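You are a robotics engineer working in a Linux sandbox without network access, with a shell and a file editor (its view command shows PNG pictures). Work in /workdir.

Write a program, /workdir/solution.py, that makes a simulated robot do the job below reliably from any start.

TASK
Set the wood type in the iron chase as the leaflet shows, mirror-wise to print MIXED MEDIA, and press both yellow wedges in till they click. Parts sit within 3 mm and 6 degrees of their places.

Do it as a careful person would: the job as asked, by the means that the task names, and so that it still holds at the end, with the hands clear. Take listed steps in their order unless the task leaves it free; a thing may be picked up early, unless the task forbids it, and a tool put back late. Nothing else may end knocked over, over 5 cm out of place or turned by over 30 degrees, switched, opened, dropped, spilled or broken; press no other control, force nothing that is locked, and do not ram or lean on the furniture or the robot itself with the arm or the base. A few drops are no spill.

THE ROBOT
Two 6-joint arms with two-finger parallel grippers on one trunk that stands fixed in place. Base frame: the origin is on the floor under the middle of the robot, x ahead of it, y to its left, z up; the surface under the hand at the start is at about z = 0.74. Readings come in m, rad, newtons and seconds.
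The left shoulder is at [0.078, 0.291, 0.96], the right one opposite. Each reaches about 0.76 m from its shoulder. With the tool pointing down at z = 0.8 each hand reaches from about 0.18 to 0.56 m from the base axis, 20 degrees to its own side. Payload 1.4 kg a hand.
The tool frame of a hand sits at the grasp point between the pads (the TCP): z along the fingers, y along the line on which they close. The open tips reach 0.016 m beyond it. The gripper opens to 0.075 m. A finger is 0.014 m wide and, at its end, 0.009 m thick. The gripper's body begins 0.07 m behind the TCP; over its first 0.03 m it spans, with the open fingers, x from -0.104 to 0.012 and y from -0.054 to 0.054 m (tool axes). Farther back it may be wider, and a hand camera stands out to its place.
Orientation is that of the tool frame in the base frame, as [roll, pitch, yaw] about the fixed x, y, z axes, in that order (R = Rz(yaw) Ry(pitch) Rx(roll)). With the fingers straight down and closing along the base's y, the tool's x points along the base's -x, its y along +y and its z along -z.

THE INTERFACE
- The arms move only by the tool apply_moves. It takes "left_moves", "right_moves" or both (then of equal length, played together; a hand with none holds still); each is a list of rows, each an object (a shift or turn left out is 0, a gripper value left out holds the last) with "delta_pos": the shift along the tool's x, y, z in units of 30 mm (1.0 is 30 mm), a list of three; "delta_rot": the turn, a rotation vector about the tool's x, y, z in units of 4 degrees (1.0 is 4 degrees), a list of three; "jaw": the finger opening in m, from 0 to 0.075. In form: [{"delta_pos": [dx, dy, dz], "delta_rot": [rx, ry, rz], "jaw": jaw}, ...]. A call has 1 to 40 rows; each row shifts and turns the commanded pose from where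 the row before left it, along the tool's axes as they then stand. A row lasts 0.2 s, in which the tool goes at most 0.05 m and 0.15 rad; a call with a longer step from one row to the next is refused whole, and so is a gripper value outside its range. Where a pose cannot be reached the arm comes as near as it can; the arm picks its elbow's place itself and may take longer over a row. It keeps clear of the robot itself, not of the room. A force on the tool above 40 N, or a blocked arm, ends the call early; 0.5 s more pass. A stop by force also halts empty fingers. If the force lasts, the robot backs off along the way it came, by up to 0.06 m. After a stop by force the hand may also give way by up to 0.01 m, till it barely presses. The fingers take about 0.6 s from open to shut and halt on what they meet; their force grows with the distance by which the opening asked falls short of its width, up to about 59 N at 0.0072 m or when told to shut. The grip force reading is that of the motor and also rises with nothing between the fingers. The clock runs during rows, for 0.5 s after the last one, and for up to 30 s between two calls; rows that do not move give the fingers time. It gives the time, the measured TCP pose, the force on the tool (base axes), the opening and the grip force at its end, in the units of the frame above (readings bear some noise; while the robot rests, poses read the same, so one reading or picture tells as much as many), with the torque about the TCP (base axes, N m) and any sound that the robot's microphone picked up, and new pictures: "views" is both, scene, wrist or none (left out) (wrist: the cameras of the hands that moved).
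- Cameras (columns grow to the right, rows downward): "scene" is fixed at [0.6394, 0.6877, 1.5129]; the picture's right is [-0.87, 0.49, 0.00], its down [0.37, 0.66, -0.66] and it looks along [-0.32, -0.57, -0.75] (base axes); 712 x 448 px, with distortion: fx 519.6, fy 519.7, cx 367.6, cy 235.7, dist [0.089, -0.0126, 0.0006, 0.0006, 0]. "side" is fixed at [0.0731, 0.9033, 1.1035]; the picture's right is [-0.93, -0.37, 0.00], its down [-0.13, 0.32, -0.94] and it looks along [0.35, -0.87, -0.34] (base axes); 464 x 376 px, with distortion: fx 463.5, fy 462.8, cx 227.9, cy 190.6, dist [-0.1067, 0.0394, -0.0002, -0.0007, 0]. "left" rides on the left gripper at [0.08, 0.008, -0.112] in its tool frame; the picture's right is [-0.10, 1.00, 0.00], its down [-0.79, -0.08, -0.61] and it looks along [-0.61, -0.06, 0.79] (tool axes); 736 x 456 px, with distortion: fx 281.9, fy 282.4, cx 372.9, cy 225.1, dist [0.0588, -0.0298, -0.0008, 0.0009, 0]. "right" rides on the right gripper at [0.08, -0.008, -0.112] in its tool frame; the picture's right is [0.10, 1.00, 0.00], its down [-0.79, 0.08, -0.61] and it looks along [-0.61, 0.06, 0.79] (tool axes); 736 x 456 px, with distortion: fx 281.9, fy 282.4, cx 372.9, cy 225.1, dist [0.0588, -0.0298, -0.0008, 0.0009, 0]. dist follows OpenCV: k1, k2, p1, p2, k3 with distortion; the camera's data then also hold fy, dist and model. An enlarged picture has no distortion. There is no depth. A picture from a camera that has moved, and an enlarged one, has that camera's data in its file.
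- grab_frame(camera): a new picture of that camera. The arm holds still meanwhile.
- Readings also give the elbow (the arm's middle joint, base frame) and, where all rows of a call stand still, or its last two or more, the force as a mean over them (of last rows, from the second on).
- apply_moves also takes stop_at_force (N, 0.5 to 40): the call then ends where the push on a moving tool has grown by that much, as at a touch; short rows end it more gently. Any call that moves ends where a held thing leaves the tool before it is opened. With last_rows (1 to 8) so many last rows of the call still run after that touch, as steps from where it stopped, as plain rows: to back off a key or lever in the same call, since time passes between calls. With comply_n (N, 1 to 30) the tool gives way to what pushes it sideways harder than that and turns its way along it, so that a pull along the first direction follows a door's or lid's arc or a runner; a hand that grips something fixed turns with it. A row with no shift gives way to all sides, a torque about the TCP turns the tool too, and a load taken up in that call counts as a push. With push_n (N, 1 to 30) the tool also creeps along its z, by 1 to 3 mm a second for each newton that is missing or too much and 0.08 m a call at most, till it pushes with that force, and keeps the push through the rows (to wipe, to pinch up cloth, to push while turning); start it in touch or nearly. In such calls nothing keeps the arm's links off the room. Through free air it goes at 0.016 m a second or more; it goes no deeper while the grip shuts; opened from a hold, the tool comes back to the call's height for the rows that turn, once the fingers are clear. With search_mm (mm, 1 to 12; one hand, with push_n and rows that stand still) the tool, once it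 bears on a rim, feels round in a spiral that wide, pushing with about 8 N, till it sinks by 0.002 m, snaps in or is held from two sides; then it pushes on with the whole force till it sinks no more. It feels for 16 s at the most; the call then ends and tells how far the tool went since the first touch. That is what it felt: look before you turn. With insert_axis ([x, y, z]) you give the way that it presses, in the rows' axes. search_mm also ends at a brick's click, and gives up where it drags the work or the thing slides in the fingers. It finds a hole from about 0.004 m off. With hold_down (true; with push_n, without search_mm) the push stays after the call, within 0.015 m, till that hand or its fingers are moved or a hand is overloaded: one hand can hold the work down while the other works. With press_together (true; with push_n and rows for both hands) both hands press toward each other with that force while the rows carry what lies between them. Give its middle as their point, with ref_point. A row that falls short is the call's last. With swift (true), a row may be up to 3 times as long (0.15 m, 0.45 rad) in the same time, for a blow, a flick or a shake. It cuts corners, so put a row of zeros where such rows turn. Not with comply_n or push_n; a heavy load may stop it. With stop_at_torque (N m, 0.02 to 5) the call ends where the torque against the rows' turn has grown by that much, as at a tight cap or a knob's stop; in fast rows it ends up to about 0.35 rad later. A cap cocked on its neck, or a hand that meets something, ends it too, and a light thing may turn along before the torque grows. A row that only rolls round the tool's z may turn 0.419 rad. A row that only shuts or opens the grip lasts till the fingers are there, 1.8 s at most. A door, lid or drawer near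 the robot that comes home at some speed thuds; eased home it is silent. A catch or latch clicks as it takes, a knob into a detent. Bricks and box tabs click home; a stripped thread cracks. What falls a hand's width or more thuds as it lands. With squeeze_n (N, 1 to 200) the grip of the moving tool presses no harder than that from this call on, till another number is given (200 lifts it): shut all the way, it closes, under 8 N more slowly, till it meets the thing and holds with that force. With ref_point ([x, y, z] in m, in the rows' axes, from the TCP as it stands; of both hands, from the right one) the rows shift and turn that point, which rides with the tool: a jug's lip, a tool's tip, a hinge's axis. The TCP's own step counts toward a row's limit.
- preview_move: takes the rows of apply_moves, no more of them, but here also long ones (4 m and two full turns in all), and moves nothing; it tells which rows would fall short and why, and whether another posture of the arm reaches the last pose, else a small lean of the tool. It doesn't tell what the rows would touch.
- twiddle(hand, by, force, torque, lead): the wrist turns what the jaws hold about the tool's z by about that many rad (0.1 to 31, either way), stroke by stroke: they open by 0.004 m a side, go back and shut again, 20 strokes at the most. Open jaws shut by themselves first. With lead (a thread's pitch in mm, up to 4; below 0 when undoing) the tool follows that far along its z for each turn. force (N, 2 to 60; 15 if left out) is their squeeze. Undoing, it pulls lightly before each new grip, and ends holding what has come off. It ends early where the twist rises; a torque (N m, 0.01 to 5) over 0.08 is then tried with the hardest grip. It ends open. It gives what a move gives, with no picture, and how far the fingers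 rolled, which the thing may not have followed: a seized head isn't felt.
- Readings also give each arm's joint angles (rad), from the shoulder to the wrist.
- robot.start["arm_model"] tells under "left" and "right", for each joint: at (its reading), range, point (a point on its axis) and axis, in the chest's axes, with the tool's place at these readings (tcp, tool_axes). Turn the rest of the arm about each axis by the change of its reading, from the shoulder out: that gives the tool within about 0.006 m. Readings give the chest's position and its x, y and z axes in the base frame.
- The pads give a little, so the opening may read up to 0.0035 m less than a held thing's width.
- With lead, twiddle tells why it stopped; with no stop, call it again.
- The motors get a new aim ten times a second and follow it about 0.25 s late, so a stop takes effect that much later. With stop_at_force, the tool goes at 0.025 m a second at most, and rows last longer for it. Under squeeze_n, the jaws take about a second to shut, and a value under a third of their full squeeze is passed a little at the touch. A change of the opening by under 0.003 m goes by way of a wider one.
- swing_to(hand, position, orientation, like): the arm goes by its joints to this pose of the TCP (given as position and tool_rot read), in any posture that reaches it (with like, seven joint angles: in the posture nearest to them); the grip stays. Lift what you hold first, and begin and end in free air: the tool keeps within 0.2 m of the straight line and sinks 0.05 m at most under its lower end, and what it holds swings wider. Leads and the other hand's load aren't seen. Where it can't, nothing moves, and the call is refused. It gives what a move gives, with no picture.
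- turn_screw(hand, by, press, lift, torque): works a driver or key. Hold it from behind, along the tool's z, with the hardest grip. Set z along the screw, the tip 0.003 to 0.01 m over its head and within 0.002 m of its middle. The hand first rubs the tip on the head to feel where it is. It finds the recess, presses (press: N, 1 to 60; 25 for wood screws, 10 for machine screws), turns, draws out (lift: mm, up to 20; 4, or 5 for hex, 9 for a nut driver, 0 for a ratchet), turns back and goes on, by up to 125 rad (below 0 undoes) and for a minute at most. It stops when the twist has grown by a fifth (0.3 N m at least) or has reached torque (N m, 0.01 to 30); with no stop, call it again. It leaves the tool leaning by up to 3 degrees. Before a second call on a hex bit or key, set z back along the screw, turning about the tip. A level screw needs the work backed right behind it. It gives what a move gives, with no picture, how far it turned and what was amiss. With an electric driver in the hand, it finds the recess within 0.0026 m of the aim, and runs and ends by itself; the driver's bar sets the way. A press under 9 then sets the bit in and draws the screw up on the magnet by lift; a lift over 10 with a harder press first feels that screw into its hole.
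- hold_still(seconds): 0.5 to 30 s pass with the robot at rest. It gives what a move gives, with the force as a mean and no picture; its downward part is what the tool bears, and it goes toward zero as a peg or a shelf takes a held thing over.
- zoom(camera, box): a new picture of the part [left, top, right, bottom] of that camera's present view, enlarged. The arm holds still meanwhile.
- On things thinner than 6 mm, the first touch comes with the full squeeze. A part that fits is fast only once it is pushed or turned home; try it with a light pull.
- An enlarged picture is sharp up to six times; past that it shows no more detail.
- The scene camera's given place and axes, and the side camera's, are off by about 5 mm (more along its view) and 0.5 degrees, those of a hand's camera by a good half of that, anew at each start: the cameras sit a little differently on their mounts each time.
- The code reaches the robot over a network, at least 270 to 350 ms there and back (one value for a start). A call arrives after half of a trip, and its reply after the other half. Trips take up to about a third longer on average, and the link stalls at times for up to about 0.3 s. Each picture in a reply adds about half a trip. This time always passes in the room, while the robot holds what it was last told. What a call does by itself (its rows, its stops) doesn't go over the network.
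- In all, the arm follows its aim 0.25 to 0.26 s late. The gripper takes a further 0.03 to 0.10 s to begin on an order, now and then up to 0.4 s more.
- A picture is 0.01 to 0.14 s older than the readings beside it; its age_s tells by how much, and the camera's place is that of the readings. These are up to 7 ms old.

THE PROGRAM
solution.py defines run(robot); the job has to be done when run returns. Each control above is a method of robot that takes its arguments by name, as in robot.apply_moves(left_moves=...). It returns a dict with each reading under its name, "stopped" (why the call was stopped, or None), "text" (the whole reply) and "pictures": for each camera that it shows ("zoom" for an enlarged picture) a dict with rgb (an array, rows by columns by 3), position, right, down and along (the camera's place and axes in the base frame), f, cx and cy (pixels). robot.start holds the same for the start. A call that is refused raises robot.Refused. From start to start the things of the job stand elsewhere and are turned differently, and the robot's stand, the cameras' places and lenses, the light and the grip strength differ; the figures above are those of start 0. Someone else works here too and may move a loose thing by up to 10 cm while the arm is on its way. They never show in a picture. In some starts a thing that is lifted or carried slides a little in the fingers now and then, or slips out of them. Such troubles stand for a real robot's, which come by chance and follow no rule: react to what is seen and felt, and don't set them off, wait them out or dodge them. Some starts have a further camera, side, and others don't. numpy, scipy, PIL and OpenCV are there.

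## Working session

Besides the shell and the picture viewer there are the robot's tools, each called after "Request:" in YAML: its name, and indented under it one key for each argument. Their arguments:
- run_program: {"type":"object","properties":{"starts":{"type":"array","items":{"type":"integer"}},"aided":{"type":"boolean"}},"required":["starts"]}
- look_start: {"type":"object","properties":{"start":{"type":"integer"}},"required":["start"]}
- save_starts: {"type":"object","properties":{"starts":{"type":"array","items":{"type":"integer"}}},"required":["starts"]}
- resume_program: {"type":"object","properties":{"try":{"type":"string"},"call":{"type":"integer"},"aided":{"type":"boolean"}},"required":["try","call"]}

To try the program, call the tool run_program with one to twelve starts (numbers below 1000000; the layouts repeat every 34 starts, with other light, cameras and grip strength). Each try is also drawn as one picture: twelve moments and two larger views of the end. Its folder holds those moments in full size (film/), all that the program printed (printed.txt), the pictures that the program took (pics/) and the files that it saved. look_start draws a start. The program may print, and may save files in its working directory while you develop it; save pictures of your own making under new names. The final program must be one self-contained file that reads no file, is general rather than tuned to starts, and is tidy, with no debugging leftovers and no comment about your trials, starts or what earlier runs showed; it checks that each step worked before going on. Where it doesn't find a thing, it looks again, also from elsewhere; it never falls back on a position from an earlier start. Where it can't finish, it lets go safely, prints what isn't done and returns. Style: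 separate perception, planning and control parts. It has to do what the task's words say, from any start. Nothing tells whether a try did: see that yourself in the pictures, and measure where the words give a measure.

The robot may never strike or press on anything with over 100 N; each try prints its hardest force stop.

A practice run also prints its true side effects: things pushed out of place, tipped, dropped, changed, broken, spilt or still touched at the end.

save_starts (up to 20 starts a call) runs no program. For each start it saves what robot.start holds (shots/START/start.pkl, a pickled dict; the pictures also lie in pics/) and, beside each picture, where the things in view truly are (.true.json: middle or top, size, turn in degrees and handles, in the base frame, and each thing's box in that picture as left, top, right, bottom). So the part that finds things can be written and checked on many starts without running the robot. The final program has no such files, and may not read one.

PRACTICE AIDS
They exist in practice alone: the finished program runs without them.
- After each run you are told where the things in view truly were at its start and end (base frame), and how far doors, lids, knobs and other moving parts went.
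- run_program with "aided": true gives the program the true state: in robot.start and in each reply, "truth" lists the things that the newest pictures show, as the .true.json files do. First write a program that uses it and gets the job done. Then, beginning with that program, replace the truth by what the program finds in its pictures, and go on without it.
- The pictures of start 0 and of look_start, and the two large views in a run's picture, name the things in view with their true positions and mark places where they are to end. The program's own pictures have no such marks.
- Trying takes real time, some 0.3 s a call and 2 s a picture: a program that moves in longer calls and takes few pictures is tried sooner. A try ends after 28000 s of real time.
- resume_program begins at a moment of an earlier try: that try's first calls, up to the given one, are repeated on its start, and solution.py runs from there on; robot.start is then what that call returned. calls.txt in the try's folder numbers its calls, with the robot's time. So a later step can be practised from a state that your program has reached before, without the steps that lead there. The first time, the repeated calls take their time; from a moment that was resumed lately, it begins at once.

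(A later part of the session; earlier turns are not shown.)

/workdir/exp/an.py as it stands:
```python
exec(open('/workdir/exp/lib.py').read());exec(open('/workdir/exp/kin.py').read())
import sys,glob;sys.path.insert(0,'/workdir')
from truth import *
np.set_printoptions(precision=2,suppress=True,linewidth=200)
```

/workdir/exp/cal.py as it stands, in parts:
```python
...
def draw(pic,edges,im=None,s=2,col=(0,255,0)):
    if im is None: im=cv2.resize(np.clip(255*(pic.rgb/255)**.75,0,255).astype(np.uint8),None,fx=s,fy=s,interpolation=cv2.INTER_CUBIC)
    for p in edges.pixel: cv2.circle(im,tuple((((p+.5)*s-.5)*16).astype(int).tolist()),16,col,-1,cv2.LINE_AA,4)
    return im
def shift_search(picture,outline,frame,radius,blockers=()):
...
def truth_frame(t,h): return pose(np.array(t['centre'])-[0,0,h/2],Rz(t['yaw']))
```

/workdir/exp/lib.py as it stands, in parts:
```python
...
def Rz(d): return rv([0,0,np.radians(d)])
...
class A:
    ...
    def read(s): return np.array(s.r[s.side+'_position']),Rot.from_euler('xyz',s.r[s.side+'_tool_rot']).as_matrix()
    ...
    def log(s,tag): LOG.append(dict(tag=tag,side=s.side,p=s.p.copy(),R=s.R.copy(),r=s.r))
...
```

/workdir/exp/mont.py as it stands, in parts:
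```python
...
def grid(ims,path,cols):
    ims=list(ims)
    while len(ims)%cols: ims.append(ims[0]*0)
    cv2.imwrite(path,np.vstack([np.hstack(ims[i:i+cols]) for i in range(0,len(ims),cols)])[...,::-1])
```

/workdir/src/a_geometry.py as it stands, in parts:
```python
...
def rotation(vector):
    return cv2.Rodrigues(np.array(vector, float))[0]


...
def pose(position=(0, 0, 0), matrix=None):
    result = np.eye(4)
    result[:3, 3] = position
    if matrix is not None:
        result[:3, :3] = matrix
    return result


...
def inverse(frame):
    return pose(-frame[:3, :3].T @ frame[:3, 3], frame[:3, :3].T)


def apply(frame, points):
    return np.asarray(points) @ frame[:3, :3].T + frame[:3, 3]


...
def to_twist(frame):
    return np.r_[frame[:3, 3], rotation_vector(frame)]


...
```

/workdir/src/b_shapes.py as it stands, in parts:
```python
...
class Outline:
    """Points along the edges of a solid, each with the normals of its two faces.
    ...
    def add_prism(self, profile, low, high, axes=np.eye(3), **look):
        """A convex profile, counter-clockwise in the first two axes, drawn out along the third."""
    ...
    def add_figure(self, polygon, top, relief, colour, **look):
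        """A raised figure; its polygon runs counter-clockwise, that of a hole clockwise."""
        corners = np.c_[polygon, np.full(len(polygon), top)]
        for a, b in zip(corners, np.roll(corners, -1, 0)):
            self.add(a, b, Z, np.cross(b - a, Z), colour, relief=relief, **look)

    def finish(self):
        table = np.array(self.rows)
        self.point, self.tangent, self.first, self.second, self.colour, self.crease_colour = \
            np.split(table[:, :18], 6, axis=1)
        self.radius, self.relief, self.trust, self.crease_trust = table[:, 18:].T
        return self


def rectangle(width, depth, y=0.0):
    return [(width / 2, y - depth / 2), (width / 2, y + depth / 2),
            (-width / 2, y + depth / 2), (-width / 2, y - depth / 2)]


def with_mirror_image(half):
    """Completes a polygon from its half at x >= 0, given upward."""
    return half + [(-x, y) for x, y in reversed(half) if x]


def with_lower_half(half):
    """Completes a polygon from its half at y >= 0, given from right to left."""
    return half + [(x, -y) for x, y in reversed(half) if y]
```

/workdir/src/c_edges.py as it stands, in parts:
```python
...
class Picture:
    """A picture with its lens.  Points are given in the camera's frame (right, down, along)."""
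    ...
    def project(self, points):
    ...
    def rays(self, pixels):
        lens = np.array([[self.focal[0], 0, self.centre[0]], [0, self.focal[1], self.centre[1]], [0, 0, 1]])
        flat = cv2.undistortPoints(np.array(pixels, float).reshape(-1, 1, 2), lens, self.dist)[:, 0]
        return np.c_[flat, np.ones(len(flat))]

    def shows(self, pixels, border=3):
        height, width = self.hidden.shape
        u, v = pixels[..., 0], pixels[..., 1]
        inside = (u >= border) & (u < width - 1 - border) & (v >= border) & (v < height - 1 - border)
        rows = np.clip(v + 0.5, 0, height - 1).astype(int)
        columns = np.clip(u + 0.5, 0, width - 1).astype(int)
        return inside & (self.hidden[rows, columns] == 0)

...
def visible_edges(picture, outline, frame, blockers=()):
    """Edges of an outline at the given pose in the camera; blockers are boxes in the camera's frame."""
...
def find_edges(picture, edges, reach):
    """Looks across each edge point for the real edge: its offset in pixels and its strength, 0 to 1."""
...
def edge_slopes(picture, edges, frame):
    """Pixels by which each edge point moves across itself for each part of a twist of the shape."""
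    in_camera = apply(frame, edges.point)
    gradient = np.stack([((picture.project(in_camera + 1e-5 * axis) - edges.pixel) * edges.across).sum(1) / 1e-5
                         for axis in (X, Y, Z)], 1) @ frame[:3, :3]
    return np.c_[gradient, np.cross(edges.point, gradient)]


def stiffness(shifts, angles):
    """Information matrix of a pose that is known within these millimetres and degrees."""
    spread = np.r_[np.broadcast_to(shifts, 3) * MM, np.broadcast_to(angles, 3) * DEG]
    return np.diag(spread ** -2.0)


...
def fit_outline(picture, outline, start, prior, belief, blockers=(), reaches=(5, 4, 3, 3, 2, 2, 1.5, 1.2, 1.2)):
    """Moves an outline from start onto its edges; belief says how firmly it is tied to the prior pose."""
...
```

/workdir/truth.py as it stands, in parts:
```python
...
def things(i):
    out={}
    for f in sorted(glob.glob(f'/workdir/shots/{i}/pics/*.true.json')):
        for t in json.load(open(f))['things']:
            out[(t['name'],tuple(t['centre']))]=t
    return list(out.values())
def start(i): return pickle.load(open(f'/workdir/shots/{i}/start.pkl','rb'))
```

View /workdir/pics/a.png

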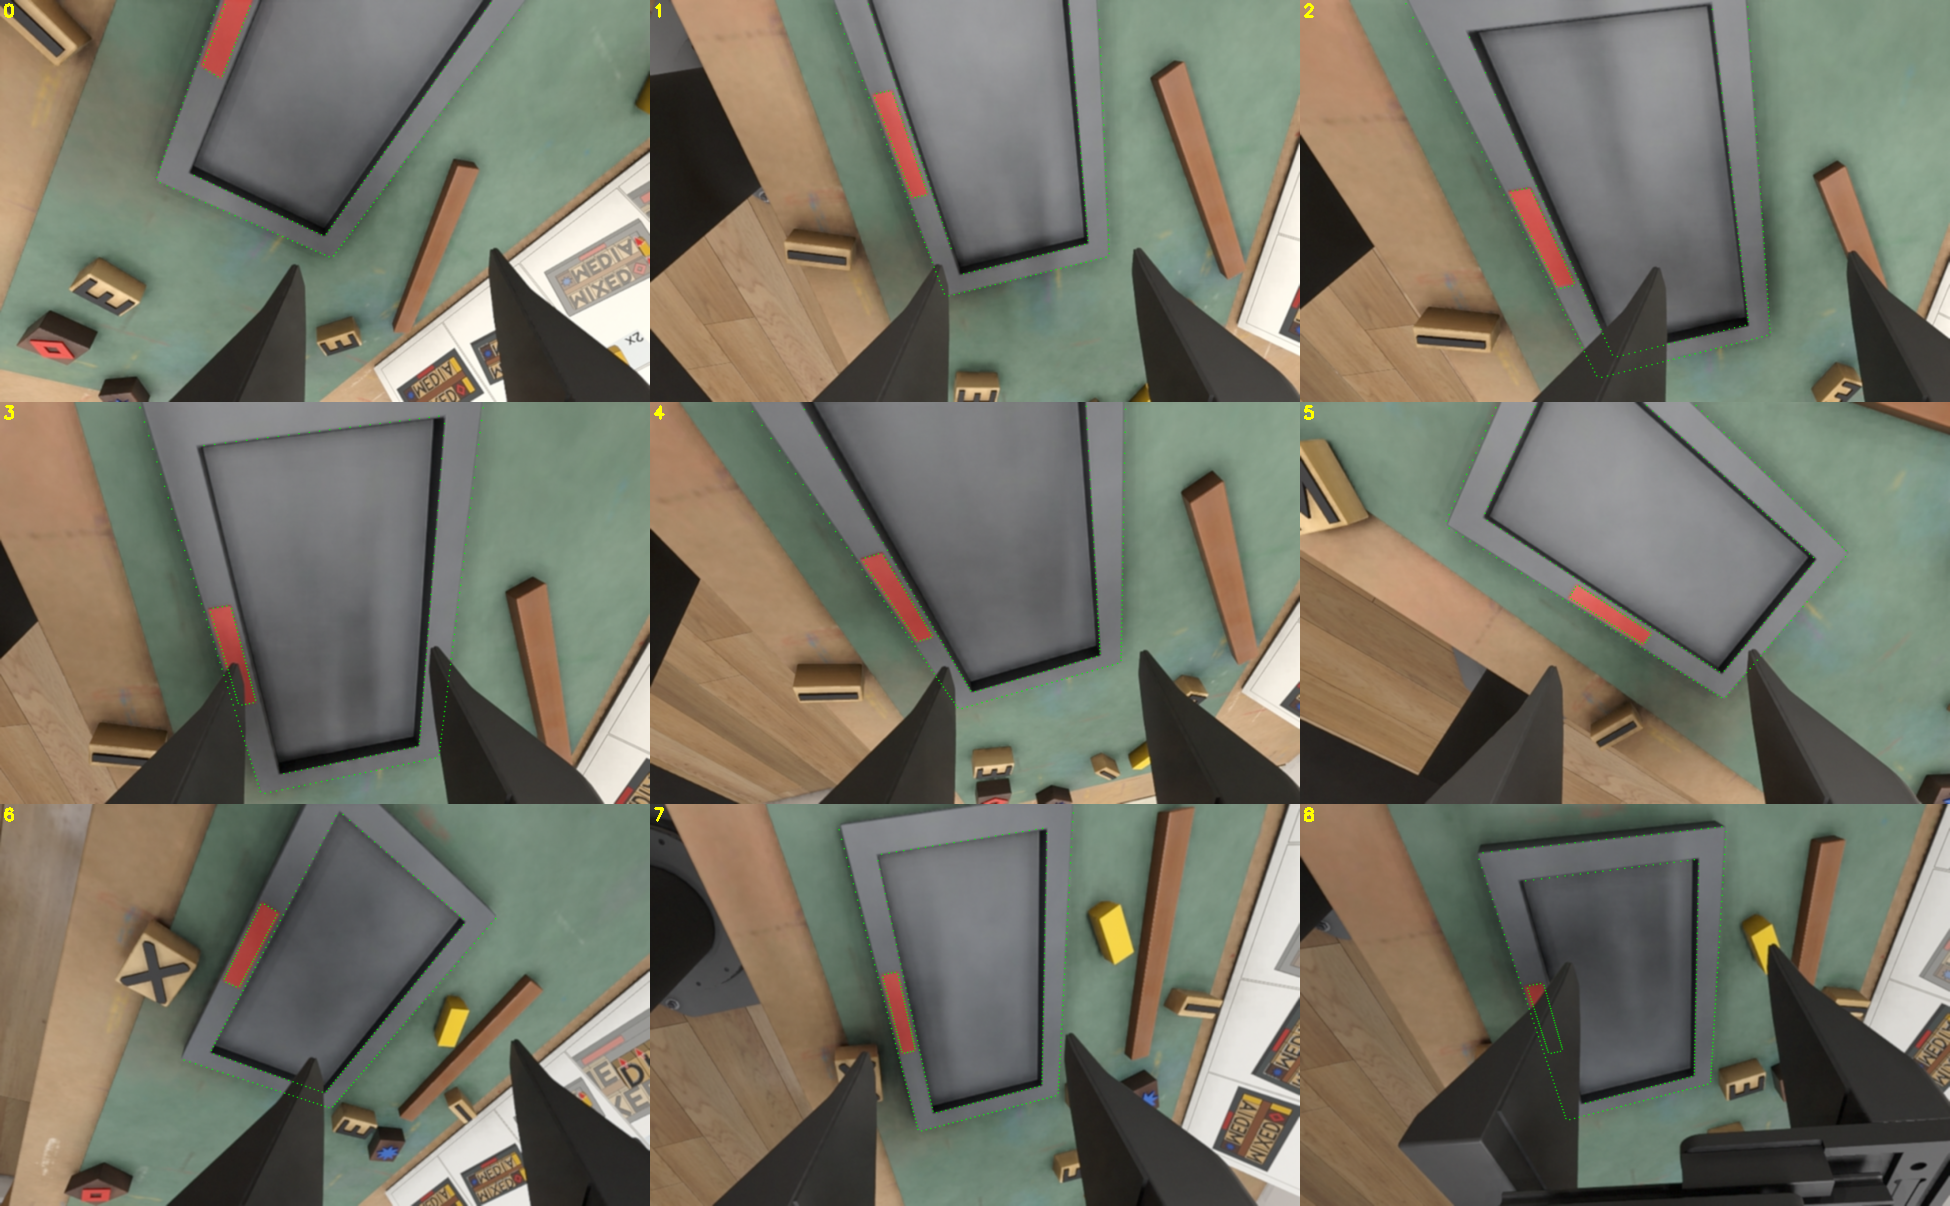

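```bash
cd /workdir; cat >> exp/cal.py <<'EOF'
def bundle(build,p,sig,views,iters=6,reach=(3,2,2,1.5,1.2,1.2),pbel=None):
    """views: list of dict(pic,frame,prior,belief,blockers); returns params, sd"""
    p=np.array(p,float);p0=p.copy();sig=np.array(sig,float);n=len(p)
    for it in range(iters):
        rc=reach[min(it,len(reach)-1)]
        H=np.diag(sig**-2.);g=(p0-p)/sig**2;rs=[]
        cache={}
        def B(q,v):
            k=(tuple(q),v.get('arg'))
            if k not in cache: cache[k]=build(q,*([v['arg']] if 'arg' in v else []))
            return cache[k]
        for v in views:
            o=B(p,v);pic=v['pic'];bl=v.get('blockers',())
            f=fit_outline(pic,o,v['frame'],v['prior'],v['belief'],bl,reaches=(rc,rc));v['frame']=f.frame;v['score']=f.score
            e=visible_edges(pic,o,f.frame,bl);off,st=find_edges(pic,e,rc)
            w=e.trust*st**2/(1+(off/(.6*rc))**2)**2/0.5**2
            Jp=np.zeros((len(off),n))
            for k in range(n):
                q=p.copy();q[k]+=1e-3;o2=B(q,v)
                if len(o2.point)!=len(o.point): continue
                e2=visible_edges(pic,o2,f.frame,bl)
                _,i1,i2=np.intersect1d(e.index,e2.index,return_indices=True)
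                d=((e2.pixel[i2]-e.pixel[i1])*e.across[i1]).sum(1)/1e-3
                Jp[i1,k]=np.where(abs(d)<30,d,0)
            Jx=edge_slopes(pic,e,f.frame);away=to_twist(inverse(v['prior'])@f.frame)
            A=Jx.T@(w[:,None]*Jx)+v['belief'];Bm=Jx.T@(w[:,None]*Jp);gx=Jx.T@(w*off)-v['belief']@away
            H+=Jp.T@(w[:,None]*Jp)-Bm.T@np.linalg.solve(A,Bm);g+=Jp.T@(w*off)-Bm.T@np.linalg.solve(A,gx)
            rs.append(np.sqrt((w*off**2).sum()/w.sum()))
        p+=np.linalg.solve(H,g)
    return p,np.sqrt(np.diag(np.linalg.inv(H))),np.array(rs)
def dark_mask(pic):
    m=(pic.rgb.max(-1)<75).astype(np.uint8);m=cv2.morphologyEx(m,cv2.MORPH_OPEN,np.ones((9,9)))
    n,lab=cv2.connectedComponents(m);ids=[i for i in np.unique(lab[-1]) if i]
    pic.hidden=cv2.dilate(np.isin(lab,ids).astype(np.uint8),np.ones((13,13)))
EOF
cat > exp/cal_chase2.py <<'EOF'
exec(open('/workdir/exp/cal.py').read())
def chase(p):
    W,D,w,d,mw,md,my,fl,mz=p
    o=Outline()
    for k in range(4):
        R=Rz(90*k);a,b,c,e=(W/2,D/2,w/2,d/2) if k%2==0 else (D/2,W/2,d/2,w/2)
        o.add(R@[a,-b,16],R@[a,b,16],Z,R@X,IRON,BRIGHT,crease_trust=1,trust=.6,step=4.1)
        o.add(R@[c,-e,16],R@[c,e,16],Z,-R@X,BRIGHT,BRIGHT,crease_trust=1,trust=.3,step=4.1)
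        o.add(R@[c,-e+3,fl],R@[c,e-3,fl],-R@X,-Z,DARK,BRIGHT,crease_trust=0,trust=0.1,step=4.1)
    o.add_figure(rectangle(mw,md,my),mz,0.01,RED,step=2.1)
    return o.finish()
V=[]
for st,l,F in pickle.load(open('exp/chase_fits.pkl','rb')):
    pic=Picture(l['pic']);dark_mask(pic);V.append(dict(pic=pic,frame=F,prior=F,belief=stiffness(30,8)))
for sub in (V[:11],V[11:],V):
    p,sd,rs=bundle(chase,[220,131,188,99,60,10,-57.5,4.,16.1],[.02,1,3,3,3,3,3,3,1],sub,8)
    print(p,sd);print(rs)
print(np.array([v['score'] for v in V]))
EOF
python3 exp/cal_chase2.py
```

```text
[220.   131.1  188.89 100.2   60.03  11.11 -58.3    4.4   17.21] [0.02 0.11 0.09 0.08 0.13 0.05 0.08 0.18 0.2 ]
[0.1  0.1  0.13 0.11 0.09 0.13 0.12 0.14 0.13 0.1  0.1 ]
[220.   131.41 188.69 100.22  60.08  11.   -58.06   5.52  17.61] [0.02 0.27 0.18 0.19 0.17 0.06 0.11 0.15 0.31]
[0.07 0.07 0.11 0.09 0.09 0.09 0.13 0.13 0.16 0.07 0.11]
[220.   131.11 188.86 100.19  59.98  11.05 -58.15   4.87  17.61] [0.02 0.1  0.08 0.08 0.1  0.04 0.05 0.13 0.13]
[0.11 0.11 0.13 0.1  0.1  0.13 0.1  0.15 0.14 0.1  0.11 0.1  0.11 0.16 0.09 0.11 0.09 0.12 0.14 0.16 0.07 0.1 ]
[0.97 0.97 0.92 0.94 0.95 0.87 0.88 0.91 0.91 0.98 0.98 0.96 0.96 0.9  0.94 0.97 0.9  0.85 0.89 0.94 0.95 0.92]
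```

```bash
cd /workdir; cat > exp/cal_blocks.py <<'EOF'
exec(open('/workdir/exp/cal.py').read())
def pairs(p): return [(p[i],p[i+1]) for i in range(0,len(p),2)]
def Mg(p):
    x,a,b,c,d,e,f=p; return [with_mirror_image([(0,a),(b,c),(b,-d),(x,-d),(x,d),(e,d),(0,f)])]
def Xg(p):
    a,b,c,d,e,f,g,h=p;q=[(a,0),(b,c),(b,d),(e,f),(g,f),(0,h)]
    q=[(0,-h),(g,-f),(e,-f),(b,-d),(b,-c),(a,0),(b,c),(b,d),(e,f),(g,f),(0,h)]
    return [with_mirror_image(q)]
def Dg(p):
    x,y,x0,a,xi,yi,ai,x1=p
    arc=lambda x0,a,b:[(x0-a*np.sin(t),b*np.cos(t)) for t in np.linspace(0,np.pi,9)]
    return [[(x,-y),(x,y)]+arc(x0,a,y),([(xi,-yi),(xi,yi)]+arc(x1,ai,yi))[::-1]]
def Ag(p):
    a,b,c,d,e,f,g,h,i,j,k,l=p
    return [with_mirror_image([(0,a),(b,a),(c,-d),(e,-d),(f,g),(f,h),(i,d)]),[(0,j),(k,l),(-k,l)]]
def Eg(p):
    a,b,c,d,e,f=p;return [with_lower_half([(a,b),(-a,b),(-a,c),(d,c),(d,e),(f,e)])]
def Ig(p): return [rectangle(2*p[0],2*p[1])]
def Dia(p):
    a,b,c,d=p;return [[(a,0),(0,b),(-a,0),(0,-b)],[(c,0),(0,-d),(-c,0),(0,d)]]
def Star(p):
    a,b,s=p;return [[((b if i%2 else a)*np.cos(i*np.pi/8),s/13*(b if i%2 else a)*np.sin(i*np.pi/8)) for i in range(16)]]
G={'letter m':(36,Mg,[15.7,-13.4,10,2.6,17.8,11.3,-1.3]),'letter x':(30,Xg,[3.7,13.1,14.2,16.2,10.8,17.7,8.2,5.8]),
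'letter d':(28,Dg,[11.6,17.7,1,12.6,6,11.9,7,1.2]),'letter a':(33,Ag,[-9.7,6.3,9.5,17.8,12.2,14.6,-16.6,-14.7,1.7,6.1,3.7,-3.4]),
'letter e':(25,Eg,[10.3,17.7,12,4.5,2.9,-6.4]),'letter i':(17,Ig,[2.9,17.7]),'diamond':(34,Dia,[13.5,17.2,5.4,6.9]),'star':(31,Star,[13,6,13])}
def maker(n):
    w,g,_=G[n]
    def build(p):
        W,D,rel,r=p[:4];o=Outline();dark=n in('diamond','star')
        o.add_prism(rectangle(W,D),0,23-rel,colour=ANY if dark else WOOD,radius=r,trust=.5,crease_trust=.15,step=2.03)
        for poly in g(p[4:]): o.add_figure(poly,23,rel,{'diamond':RED,'star':BLUE}.get(n,DARK),step=1.53)
        return o.finish()
    return build
def wedge(p):
    W,D,a,b=p;o=Outline()
    o.add_prism([(a,0),(W/2,b),(W/2,21),(-W/2,21),(-W/2,b),(-a,0)],-D/2,D/2,np.array([X,Z,-Y]),colour=YELLOW,step=1.53,crease_trust=.6)
    return o.finish()
if __name__=='__main__':
  ims=[]
  logs={st:pickle.load(open(f'runs/007_start{st}/log.pkl','rb')) for st in (0,6)}
  for n in list(G)+['wedge']:
    build=maker(n) if n!='wedge' else wedge
    p=[G[n][0],40,2,.8]+G[n][2] if n!='wedge' else [16,38,5,5]
    o=build(p);V=[]
    for st,L in logs.items():
      for l in L:
        if 'pic' not in l: continue
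        pic=None
        for t in things(st):
            if n not in t['name']: continue
            pic=pic or Picture(l['pic']);F=inverse(pic.told)@truth_frame(t,.023);c=F[:3,3]
            u=pic.project(c)
            if c[2]<0.05 or np.linalg.norm(c)/pic.focal[0]>0.00055 or not pic.shows(u,30): continue
            if n not in('diamond','star'): dark_mask(pic)
            best=None
            for tl in ([Z*0] if not t['tilt'] else [Z*0,X,-X,Y,-Y]):
                F0=F@pose(matrix=rotation(tl*.2))
                F1,sc=shift_search(pic,o,F0,90)
                f=fit_outline(pic,o,F1,F0,stiffness(20,10),reaches=(8,6,5,4,3,3,2,2,1.5,1.2,1.2))
                if best is None or f.score>best.score: best=f
            if best.score>0.5 and best.count>90: V.append(dict(pic=pic,frame=best.frame,prior=best.frame,belief=stiffness(20,10)))
    sig=[.3,.02,1,.5]+[1]*(len(p)-4) if n!='wedge' else [1,.02,2,2]
    p,sd,rs=bundle(build,p,sig,V,6)
    print(n,len(V),p,'\n    sd',sd[:4],'rms',rs,'score',np.array([v['score'] for v in V]))
    v=max(V,key=lambda v:-v['frame'][2,3]/v['pic'].focal[0]);e=visible_edges(v['pic'],build(p),v['frame']);c=e.pixel.mean(0)*2
    ims.append(cv2.resize(cv2.getRectSubPix(draw(v['pic'],e),(600,600),tuple(c)),(400,400),interpolation=cv2.INTER_AREA))
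  grid(ims,'pics/a.png',5)
EOF
time python3 exp/cal_blocks.py
```

```text
letter m 3 [ 36.    40.     2.03   1.33  15.72 -13.15   9.87   3.85  17.56  11.02  -1.36] 
    sd [0.1  0.02 0.11 0.24] rms [0.22 0.13 0.1 ] score [0.88 0.89 0.96]
letter x 2 [29.93 40.    2.15  1.05  3.5  13.04 14.44 16.17 10.78 17.68  8.22  5.31] 
    sd [0.09 0.02 0.14 0.3 ] rms [0.09 0.07] score [0.97 0.98]
letter d 3 [27.98 40.    1.96  1.47 11.76 17.64  0.54 12.21  5.88 11.82  6.98  1.27] 
    sd [0.07 0.02 0.08 0.2 ] rms [0.1  0.13 0.16] score [0.99 0.95 0.66]
letter a 3 [ 32.88  40.     1.96   1.36  -9.68   6.19   9.24  17.61  12.16  14.49 -16.52 -15.08   2.01   6.61   3.95  -3.82] 
    sd [0.08 0.02 0.08 0.21] rms [0.11 0.11 0.17] score [0.97 0.96 0.7 ]
letter e 4 [24.96 40.    1.91  1.21 10.21 17.67 11.86  4.31  2.92 -6.57] 
    sd [0.07 0.02 0.12 0.24] rms [0.07 0.1  0.11 0.08] score [1.   0.97 0.97 0.97]
letter i 6 [16.95 40.    2.03  1.41  2.93 17.64] 
    sd [0.06 0.02 0.09 0.17] rms [0.1  0.08 0.11 0.12 0.13 0.12] score [0.95 0.9  0.94 0.94 0.97 0.8 ]
diamond 2 [34.14 40.    1.13  0.94 13.66 17.27  5.7   7.25] 
    sd [0.16 0.02 0.19 0.4 ] rms [0.16 0.22] score [0.9  0.74]
star 2 [31.15 40.    0.2   0.89 13.77  6.55 12.96] 
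    sd [0.24 0.02 0.16 0.36] rms [0.13 0.11] score [0.77 0.8 ]Traceback (most recent call last):
  File "/workdir/exp/cal_blocks.py", line 58, in <module>
    F1,sc=shift_search(pic,o,F0,90)
          ~~~~~~~~~~~~^^^^^^^^^^^^^
  File "<string>", line 17, in shift_search
AttributeError: 'int' object has no attribute 'argmax'

real	0m53.499s
user	0m52.141s
sys	0m1.143s
```

View /workdir/pics/a.png

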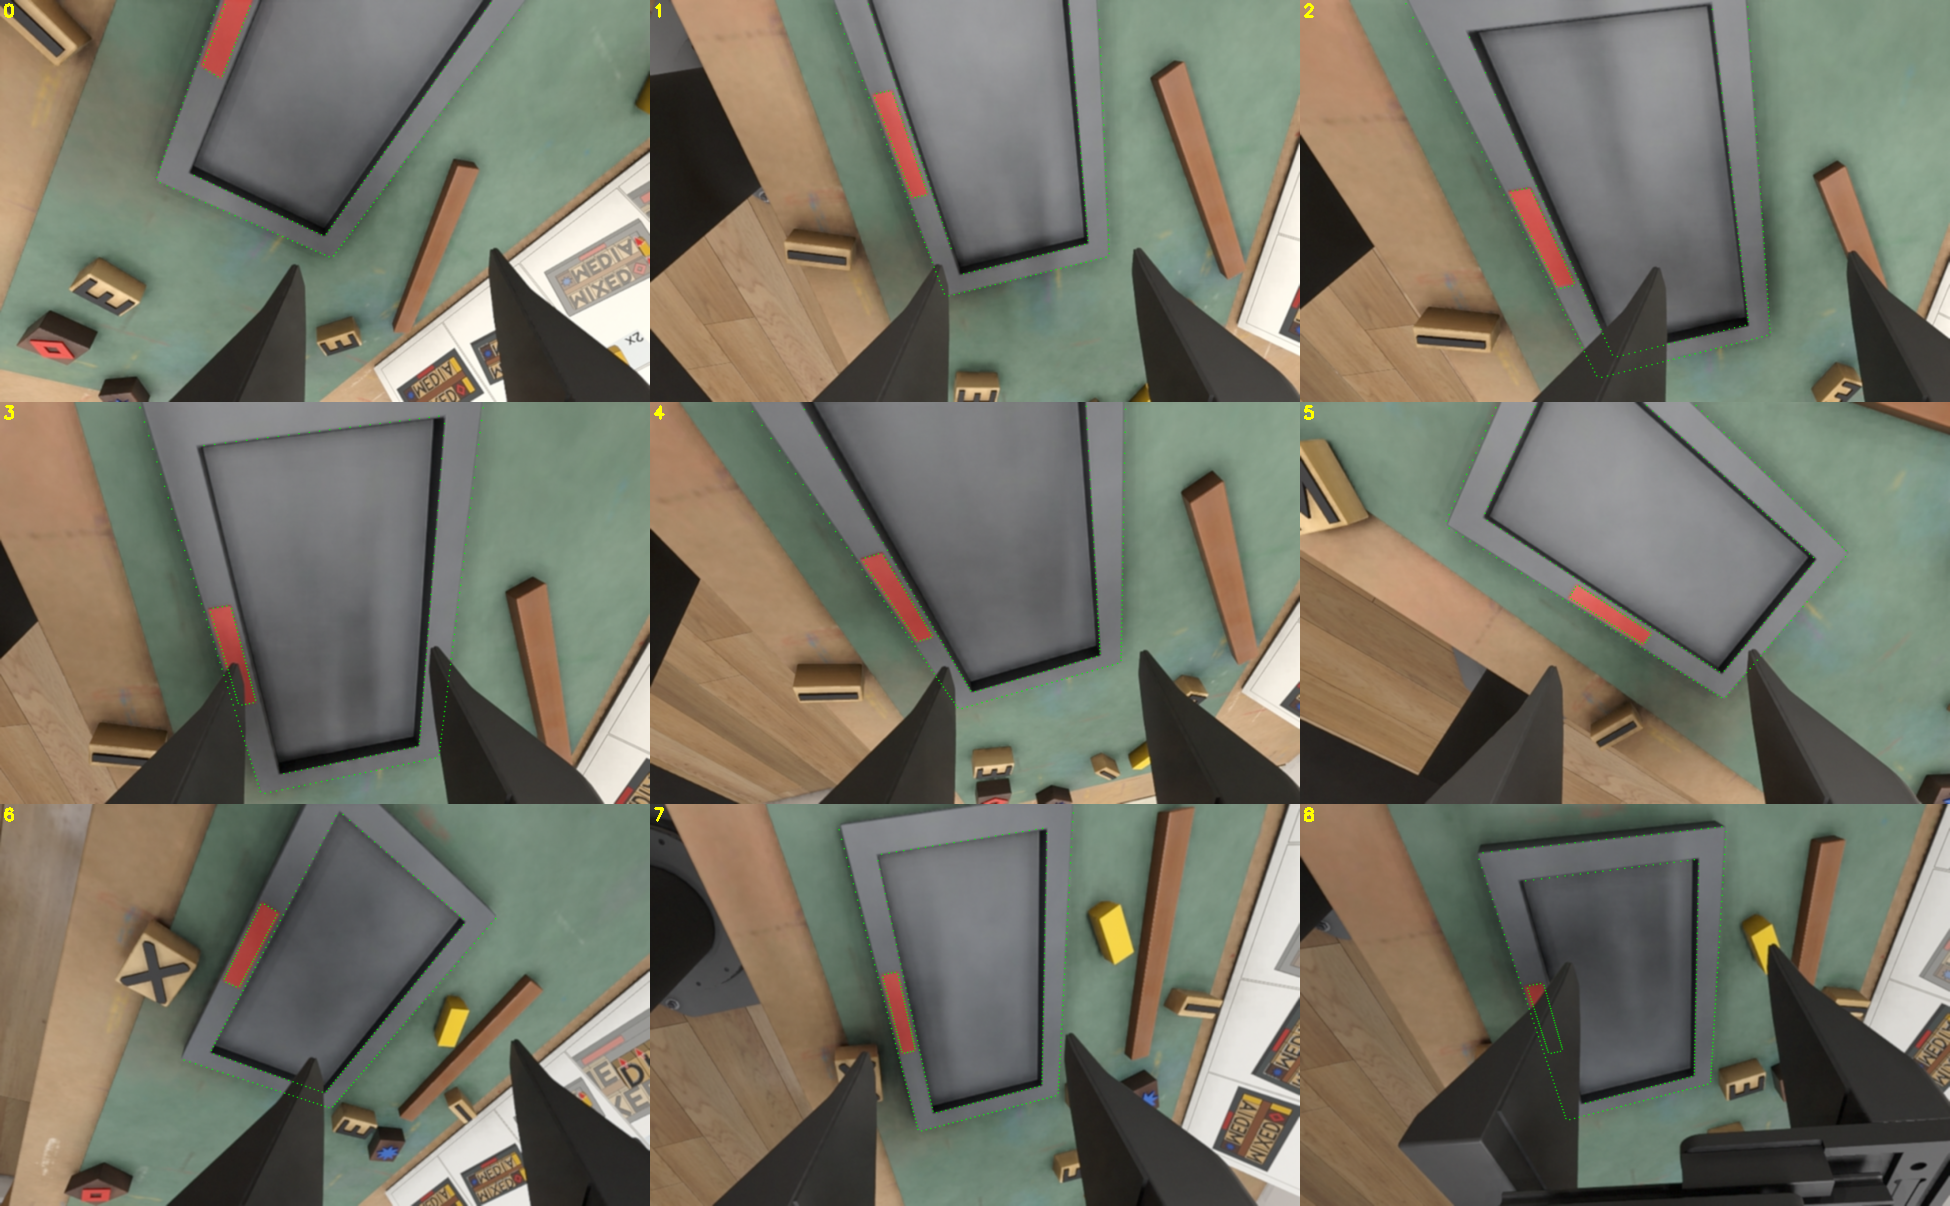

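```bash
cd /workdir; sed -i 's/o.add_prism(rectangle(W,D),0,23-rel,/o.add_prism(rectangle(W,D),0,21,/; s/for n in list(G)+\[.wedge.\]/for n in ["diamond","star","wedge"]/; s/            best=None/            if len(visible_edges(pic,o,F).pixel)<60: continue\n            best=None/' exp/cal_blocks.py; python3 exp/cal_blocks.py
cat > exp/cal_fing.py <<'EOF'
exec(open('/workdir/exp/cal.py').read())
def mount(side):
    s=1 if side=='left' else -1
    M=np.array([[-.098*s,.9952,0],[-.7878,-.0773*s,-.6112],[-.6083,-.0598*s,.7913]]).T
    return pose([.08,.008*s,-.1112],Rotation.from_matrix(M).as_matrix())
if __name__=='__main__':
  L=pickle.load(open('runs/007_start0/log.pkl','rb'));P=[l for l in L if l['tag']=='finger']
  M=mount('right');pics=[Picture(l['pic']) for l in P];gaps=[74.8,40.1,0]
  # (picture, finger sign, pixel)
  obs={'tipout':[(0,-1,(222,98)),(1,-1,(290,103)),(0,1,(521,122)),(1,1,(456,117))],
  'tipin':[(0,-1,(231,101)),(1,-1,(298,106)),(0,1,(511,125)),(1,1,(448,119))],
  'pad':[(0,-1,(233,128)),(1,-1,(297,135)),(0,1,(503,155)),(1,1,(440,148))],
  'knee':[(0,-1,(170,158)),(1,-1,(253,161)),(2,-1,(346,170)),(0,1,(564,181)),(1,1,(491,178)),(2,1,(400,174))],
  'shoulder':[(0,-1,(20,272)),(1,-1,(132,274)),(2,-1,(248,287)),(1,1,(636,333)),(2,1,(517,327))],
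  'padnear':[(0,-1,(120,307)),(1,-1,(230,313)),(0,1,(617,335)),(1,1,(517,328))]}
  from scipy.optimize import least_squares
  def res(x,o): return np.concatenate([pics[i].project(apply(inverse(M),np.array([x[0],s*(x[1]+gaps[i]/2)+x[3],x[2]])*MM))-u for i,s,u in o])
  for k,o in obs.items():
    r=least_squares(res,[0,0,0,0],args=(o,));print(k,r.x,np.abs(r.fun).max())
  for i,s,u in [(0,-1,(202,361)),(1,-1,(272,365)),(0,1,(507,440)),(1,1,(440,372))]:
    d=M[:3,:3]@pics[i].rays([u])[0];t=(s*gaps[i]/2000+r.x[3]*MM-M[1,3])/d[1];print((M[:3,3]+t*d)*1e3)
EOF
python3 exp/cal_fing.py
```

```text
diamond 2 [33.99 40.    0.24  1.28 13.58 17.14  5.54  7.04] 
    sd [0.12 0.02 0.17 0.34] rms [0.08 0.15] score [0.95 0.88]
star 2 [30.92 40.    0.18  1.18 13.76  6.54 12.91] 
    sd [0.19 0.02 0.15 0.3 ] rms [0.11 0.12] score [0.83 0.87]
wedge 1 [16.08 38.    5.3   7.2 ] 
    sd [0.09 0.02 0.18 0.46] rms [0.08] score [0.99]
tipout [ 8.22  1.63 13.41 -0.92] 0.8914835793348601
tipin [ 6.06 -0.02 15.7  -0.84] 0.39959211117061955
pad [-1.82 -0.53 13.74 -1.11] 2.446722702519139
knee [  8.99   6.01 -14.18  -1.27] 4.794974480437105
shoulder [  7.48  23.13 -49.85   1.54] 15.035303836458866
padnear [  7.23   3.67 -53.54  -0.56] 1.9420923735917768
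[-38.13 -37.96 -32.71]
[-32.8  -20.61 -36.25]
[-46.54  36.84 -44.02]
[-35.43  19.49 -33.78]
```

View /workdir/pics/a.png

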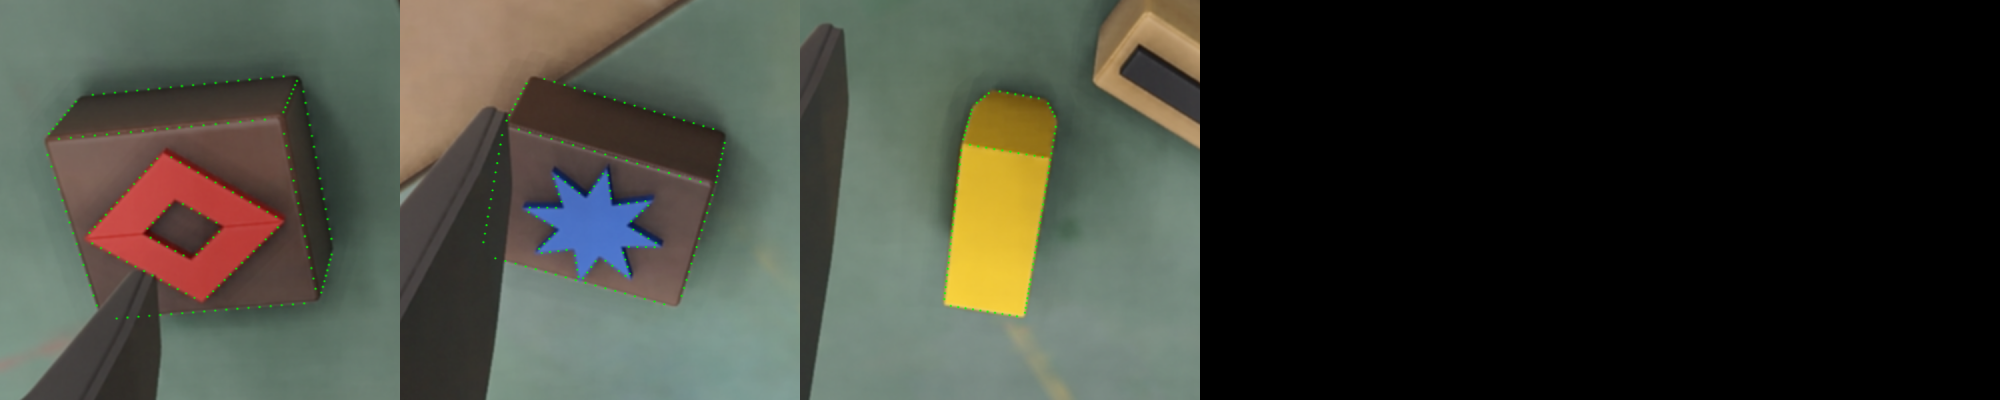

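```bash
cd /workdir; cat > exp/cal_fing2.py <<'EOF'
__name__='x'
exec(open('/workdir/exp/cal_fing.py').read())
BLACK=(-.3,-.45,-.25)
def fingers(p,gap):
    o=Outline()
    v1=np.array([p[0],p[1],p[2]]);v2=np.array(p[3:6]);v3=np.array([p[6],p[7],-40]);v4=np.array([p[8],0,p[9]]);v5=np.array([p[10],0,p[11]]);v6=np.array([p[12],0,-25])
    v5b=np.array([p[13],0,0])
    for s in (1,-1):
        f=lambda v:np.array([v[0],s*(v[1]+gap/2),v[2]])
        k=dict(relief=1e-3,step=1.03)
        o.add(f(v1),f(v2),X,s*Y,BLACK,**k);o.add(f(v2),f(v3),X,s*Y,BLACK,**k)
        o.add(f(v4),f(v5),X,-s*Y,BLACK,**k);o.add(f(v5),f(v5b),X,-s*Y,BLACK,**k);o.add(f(v5b),f(v6),X,-s*Y,BLACK,**k)
    return o.finish()
p=[6.5,1.8,15.5,8.5,6,-14,8,19,6,15.7,-2,14,-30,-12.5]
V=[]
for st in (0,6):
    L=pickle.load(open(f'runs/007_start{st}/log.pkl','rb'))
    for l in [l for l in L if l['tag']=='finger'][:2]:
        F=inverse(mount('right'));V.append(dict(pic=Picture(l['pic']),frame=F,prior=F,belief=stiffness(2,.3),arg=l['r']['right_finger_gap']*1e3,side='right'))
for st in range(20):
    s=start(st)
    for side in ('left','right'):
        F=inverse(mount(side));V.append(dict(pic=Picture(s['pictures'][side]),frame=F,prior=F,belief=stiffness(1.5,.25),arg=s[side+'_finger_gap']*1e3,side=side))
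for v in V: v['frame']=fit_outline(v['pic'],fingers(p,v['arg']),v['frame'],v['prior'],v['belief'],reaches=(6,5,4,3)).frame
p,sd,rs=bundle(fingers,p,[2]*12+[5,3],V,7,reach=(3,3,2,2,1.5,1.2))
print(p,'\n',sd,'\n',rs,'\n',np.array([v['score'] for v in V]))
for side in ('left','right'):
    T=np.array([to_twist(inverse(v['prior'])@v['frame'])*np.r_[[1e3]*3,[57.3]*3] for v in V[4:] if v['side']==side])
    print(side,T.mean(0),T.std(0))
for v in V[:4]+[V[5],V[17]]: print(to_twist(inverse(v['prior'])@v['frame'])*np.r_[[1e3]*3,[57.3]*3])
ims=[cv2.getRectSubPix(draw(v['pic'],visible_edges(v['pic'],fingers(p,v['arg']),v['frame'])),(1000,500),(740,420 if i<2 else 520)) for i,v in enumerate([V[0],V[1],V[4],V[7]])]
grid(ims,'pics/a.png',2)
EOF
python3 exp/cal_fing2.py
```

```text
[  6.7    2.02  15.54   7.9    6.33 -14.16   9.4   15.39   6.    15.56  -5.11  15.94 -34.33 -18.87] 
 [0.27 0.3  1.98 0.26 0.08 0.29 0.31 0.26 2.   0.23 0.25 0.22 0.26 0.27] 
 [0.13 0.28 0.14 0.29 0.11 0.12 0.12 0.15 0.12 0.14 0.14 0.16 0.12 0.12 0.14 0.18 0.15 0.11 0.11 0.15 0.16 0.16 0.13 0.16 0.11 0.13 0.17 0.16 0.17 0.11 0.16 0.15 0.11 0.14 0.13 0.1  0.14 0.11 0.17
 0.12 0.17 0.12 0.12 0.13] 
 [0.98 0.82 0.95 0.79 0.96 0.96 0.96 0.89 0.98 0.96 0.97 0.97 0.97 0.94 0.95 0.85 0.97 0.97 0.97 0.92 0.95 0.91 0.96 0.94 0.97 0.97 0.95 0.92 0.89 0.97 0.95 0.93 0.96 0.97 0.96 0.97 0.92 0.99 0.91
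 0.94 0.93 0.92 0.99 0.9 ]
left [-0.27  0.1   0.09  0.19  0.01 -0.06] [2.51 1.86 2.8  0.16 0.06 0.07]
right [ 0.11 -0.76  0.51 -0.09  0.01  0.08] [2.51 2.11 3.15 0.18 0.07 0.08]
[ 1.07 -0.82  0.25  0.12 -0.04 -0.05]
[ 1.36 -0.91  0.5  -0.05 -0.28 -0.27]
[-1.29 -1.44  4.03  0.01 -0.07  0.15]
[-0.7  -1.54  3.64 -0.15 -0.42 -0.19]
[ 1.14 -0.99  0.21  0.14 -0.03 -0.05]
[-1.2  -1.65  3.86 -0.   -0.06  0.07]
```

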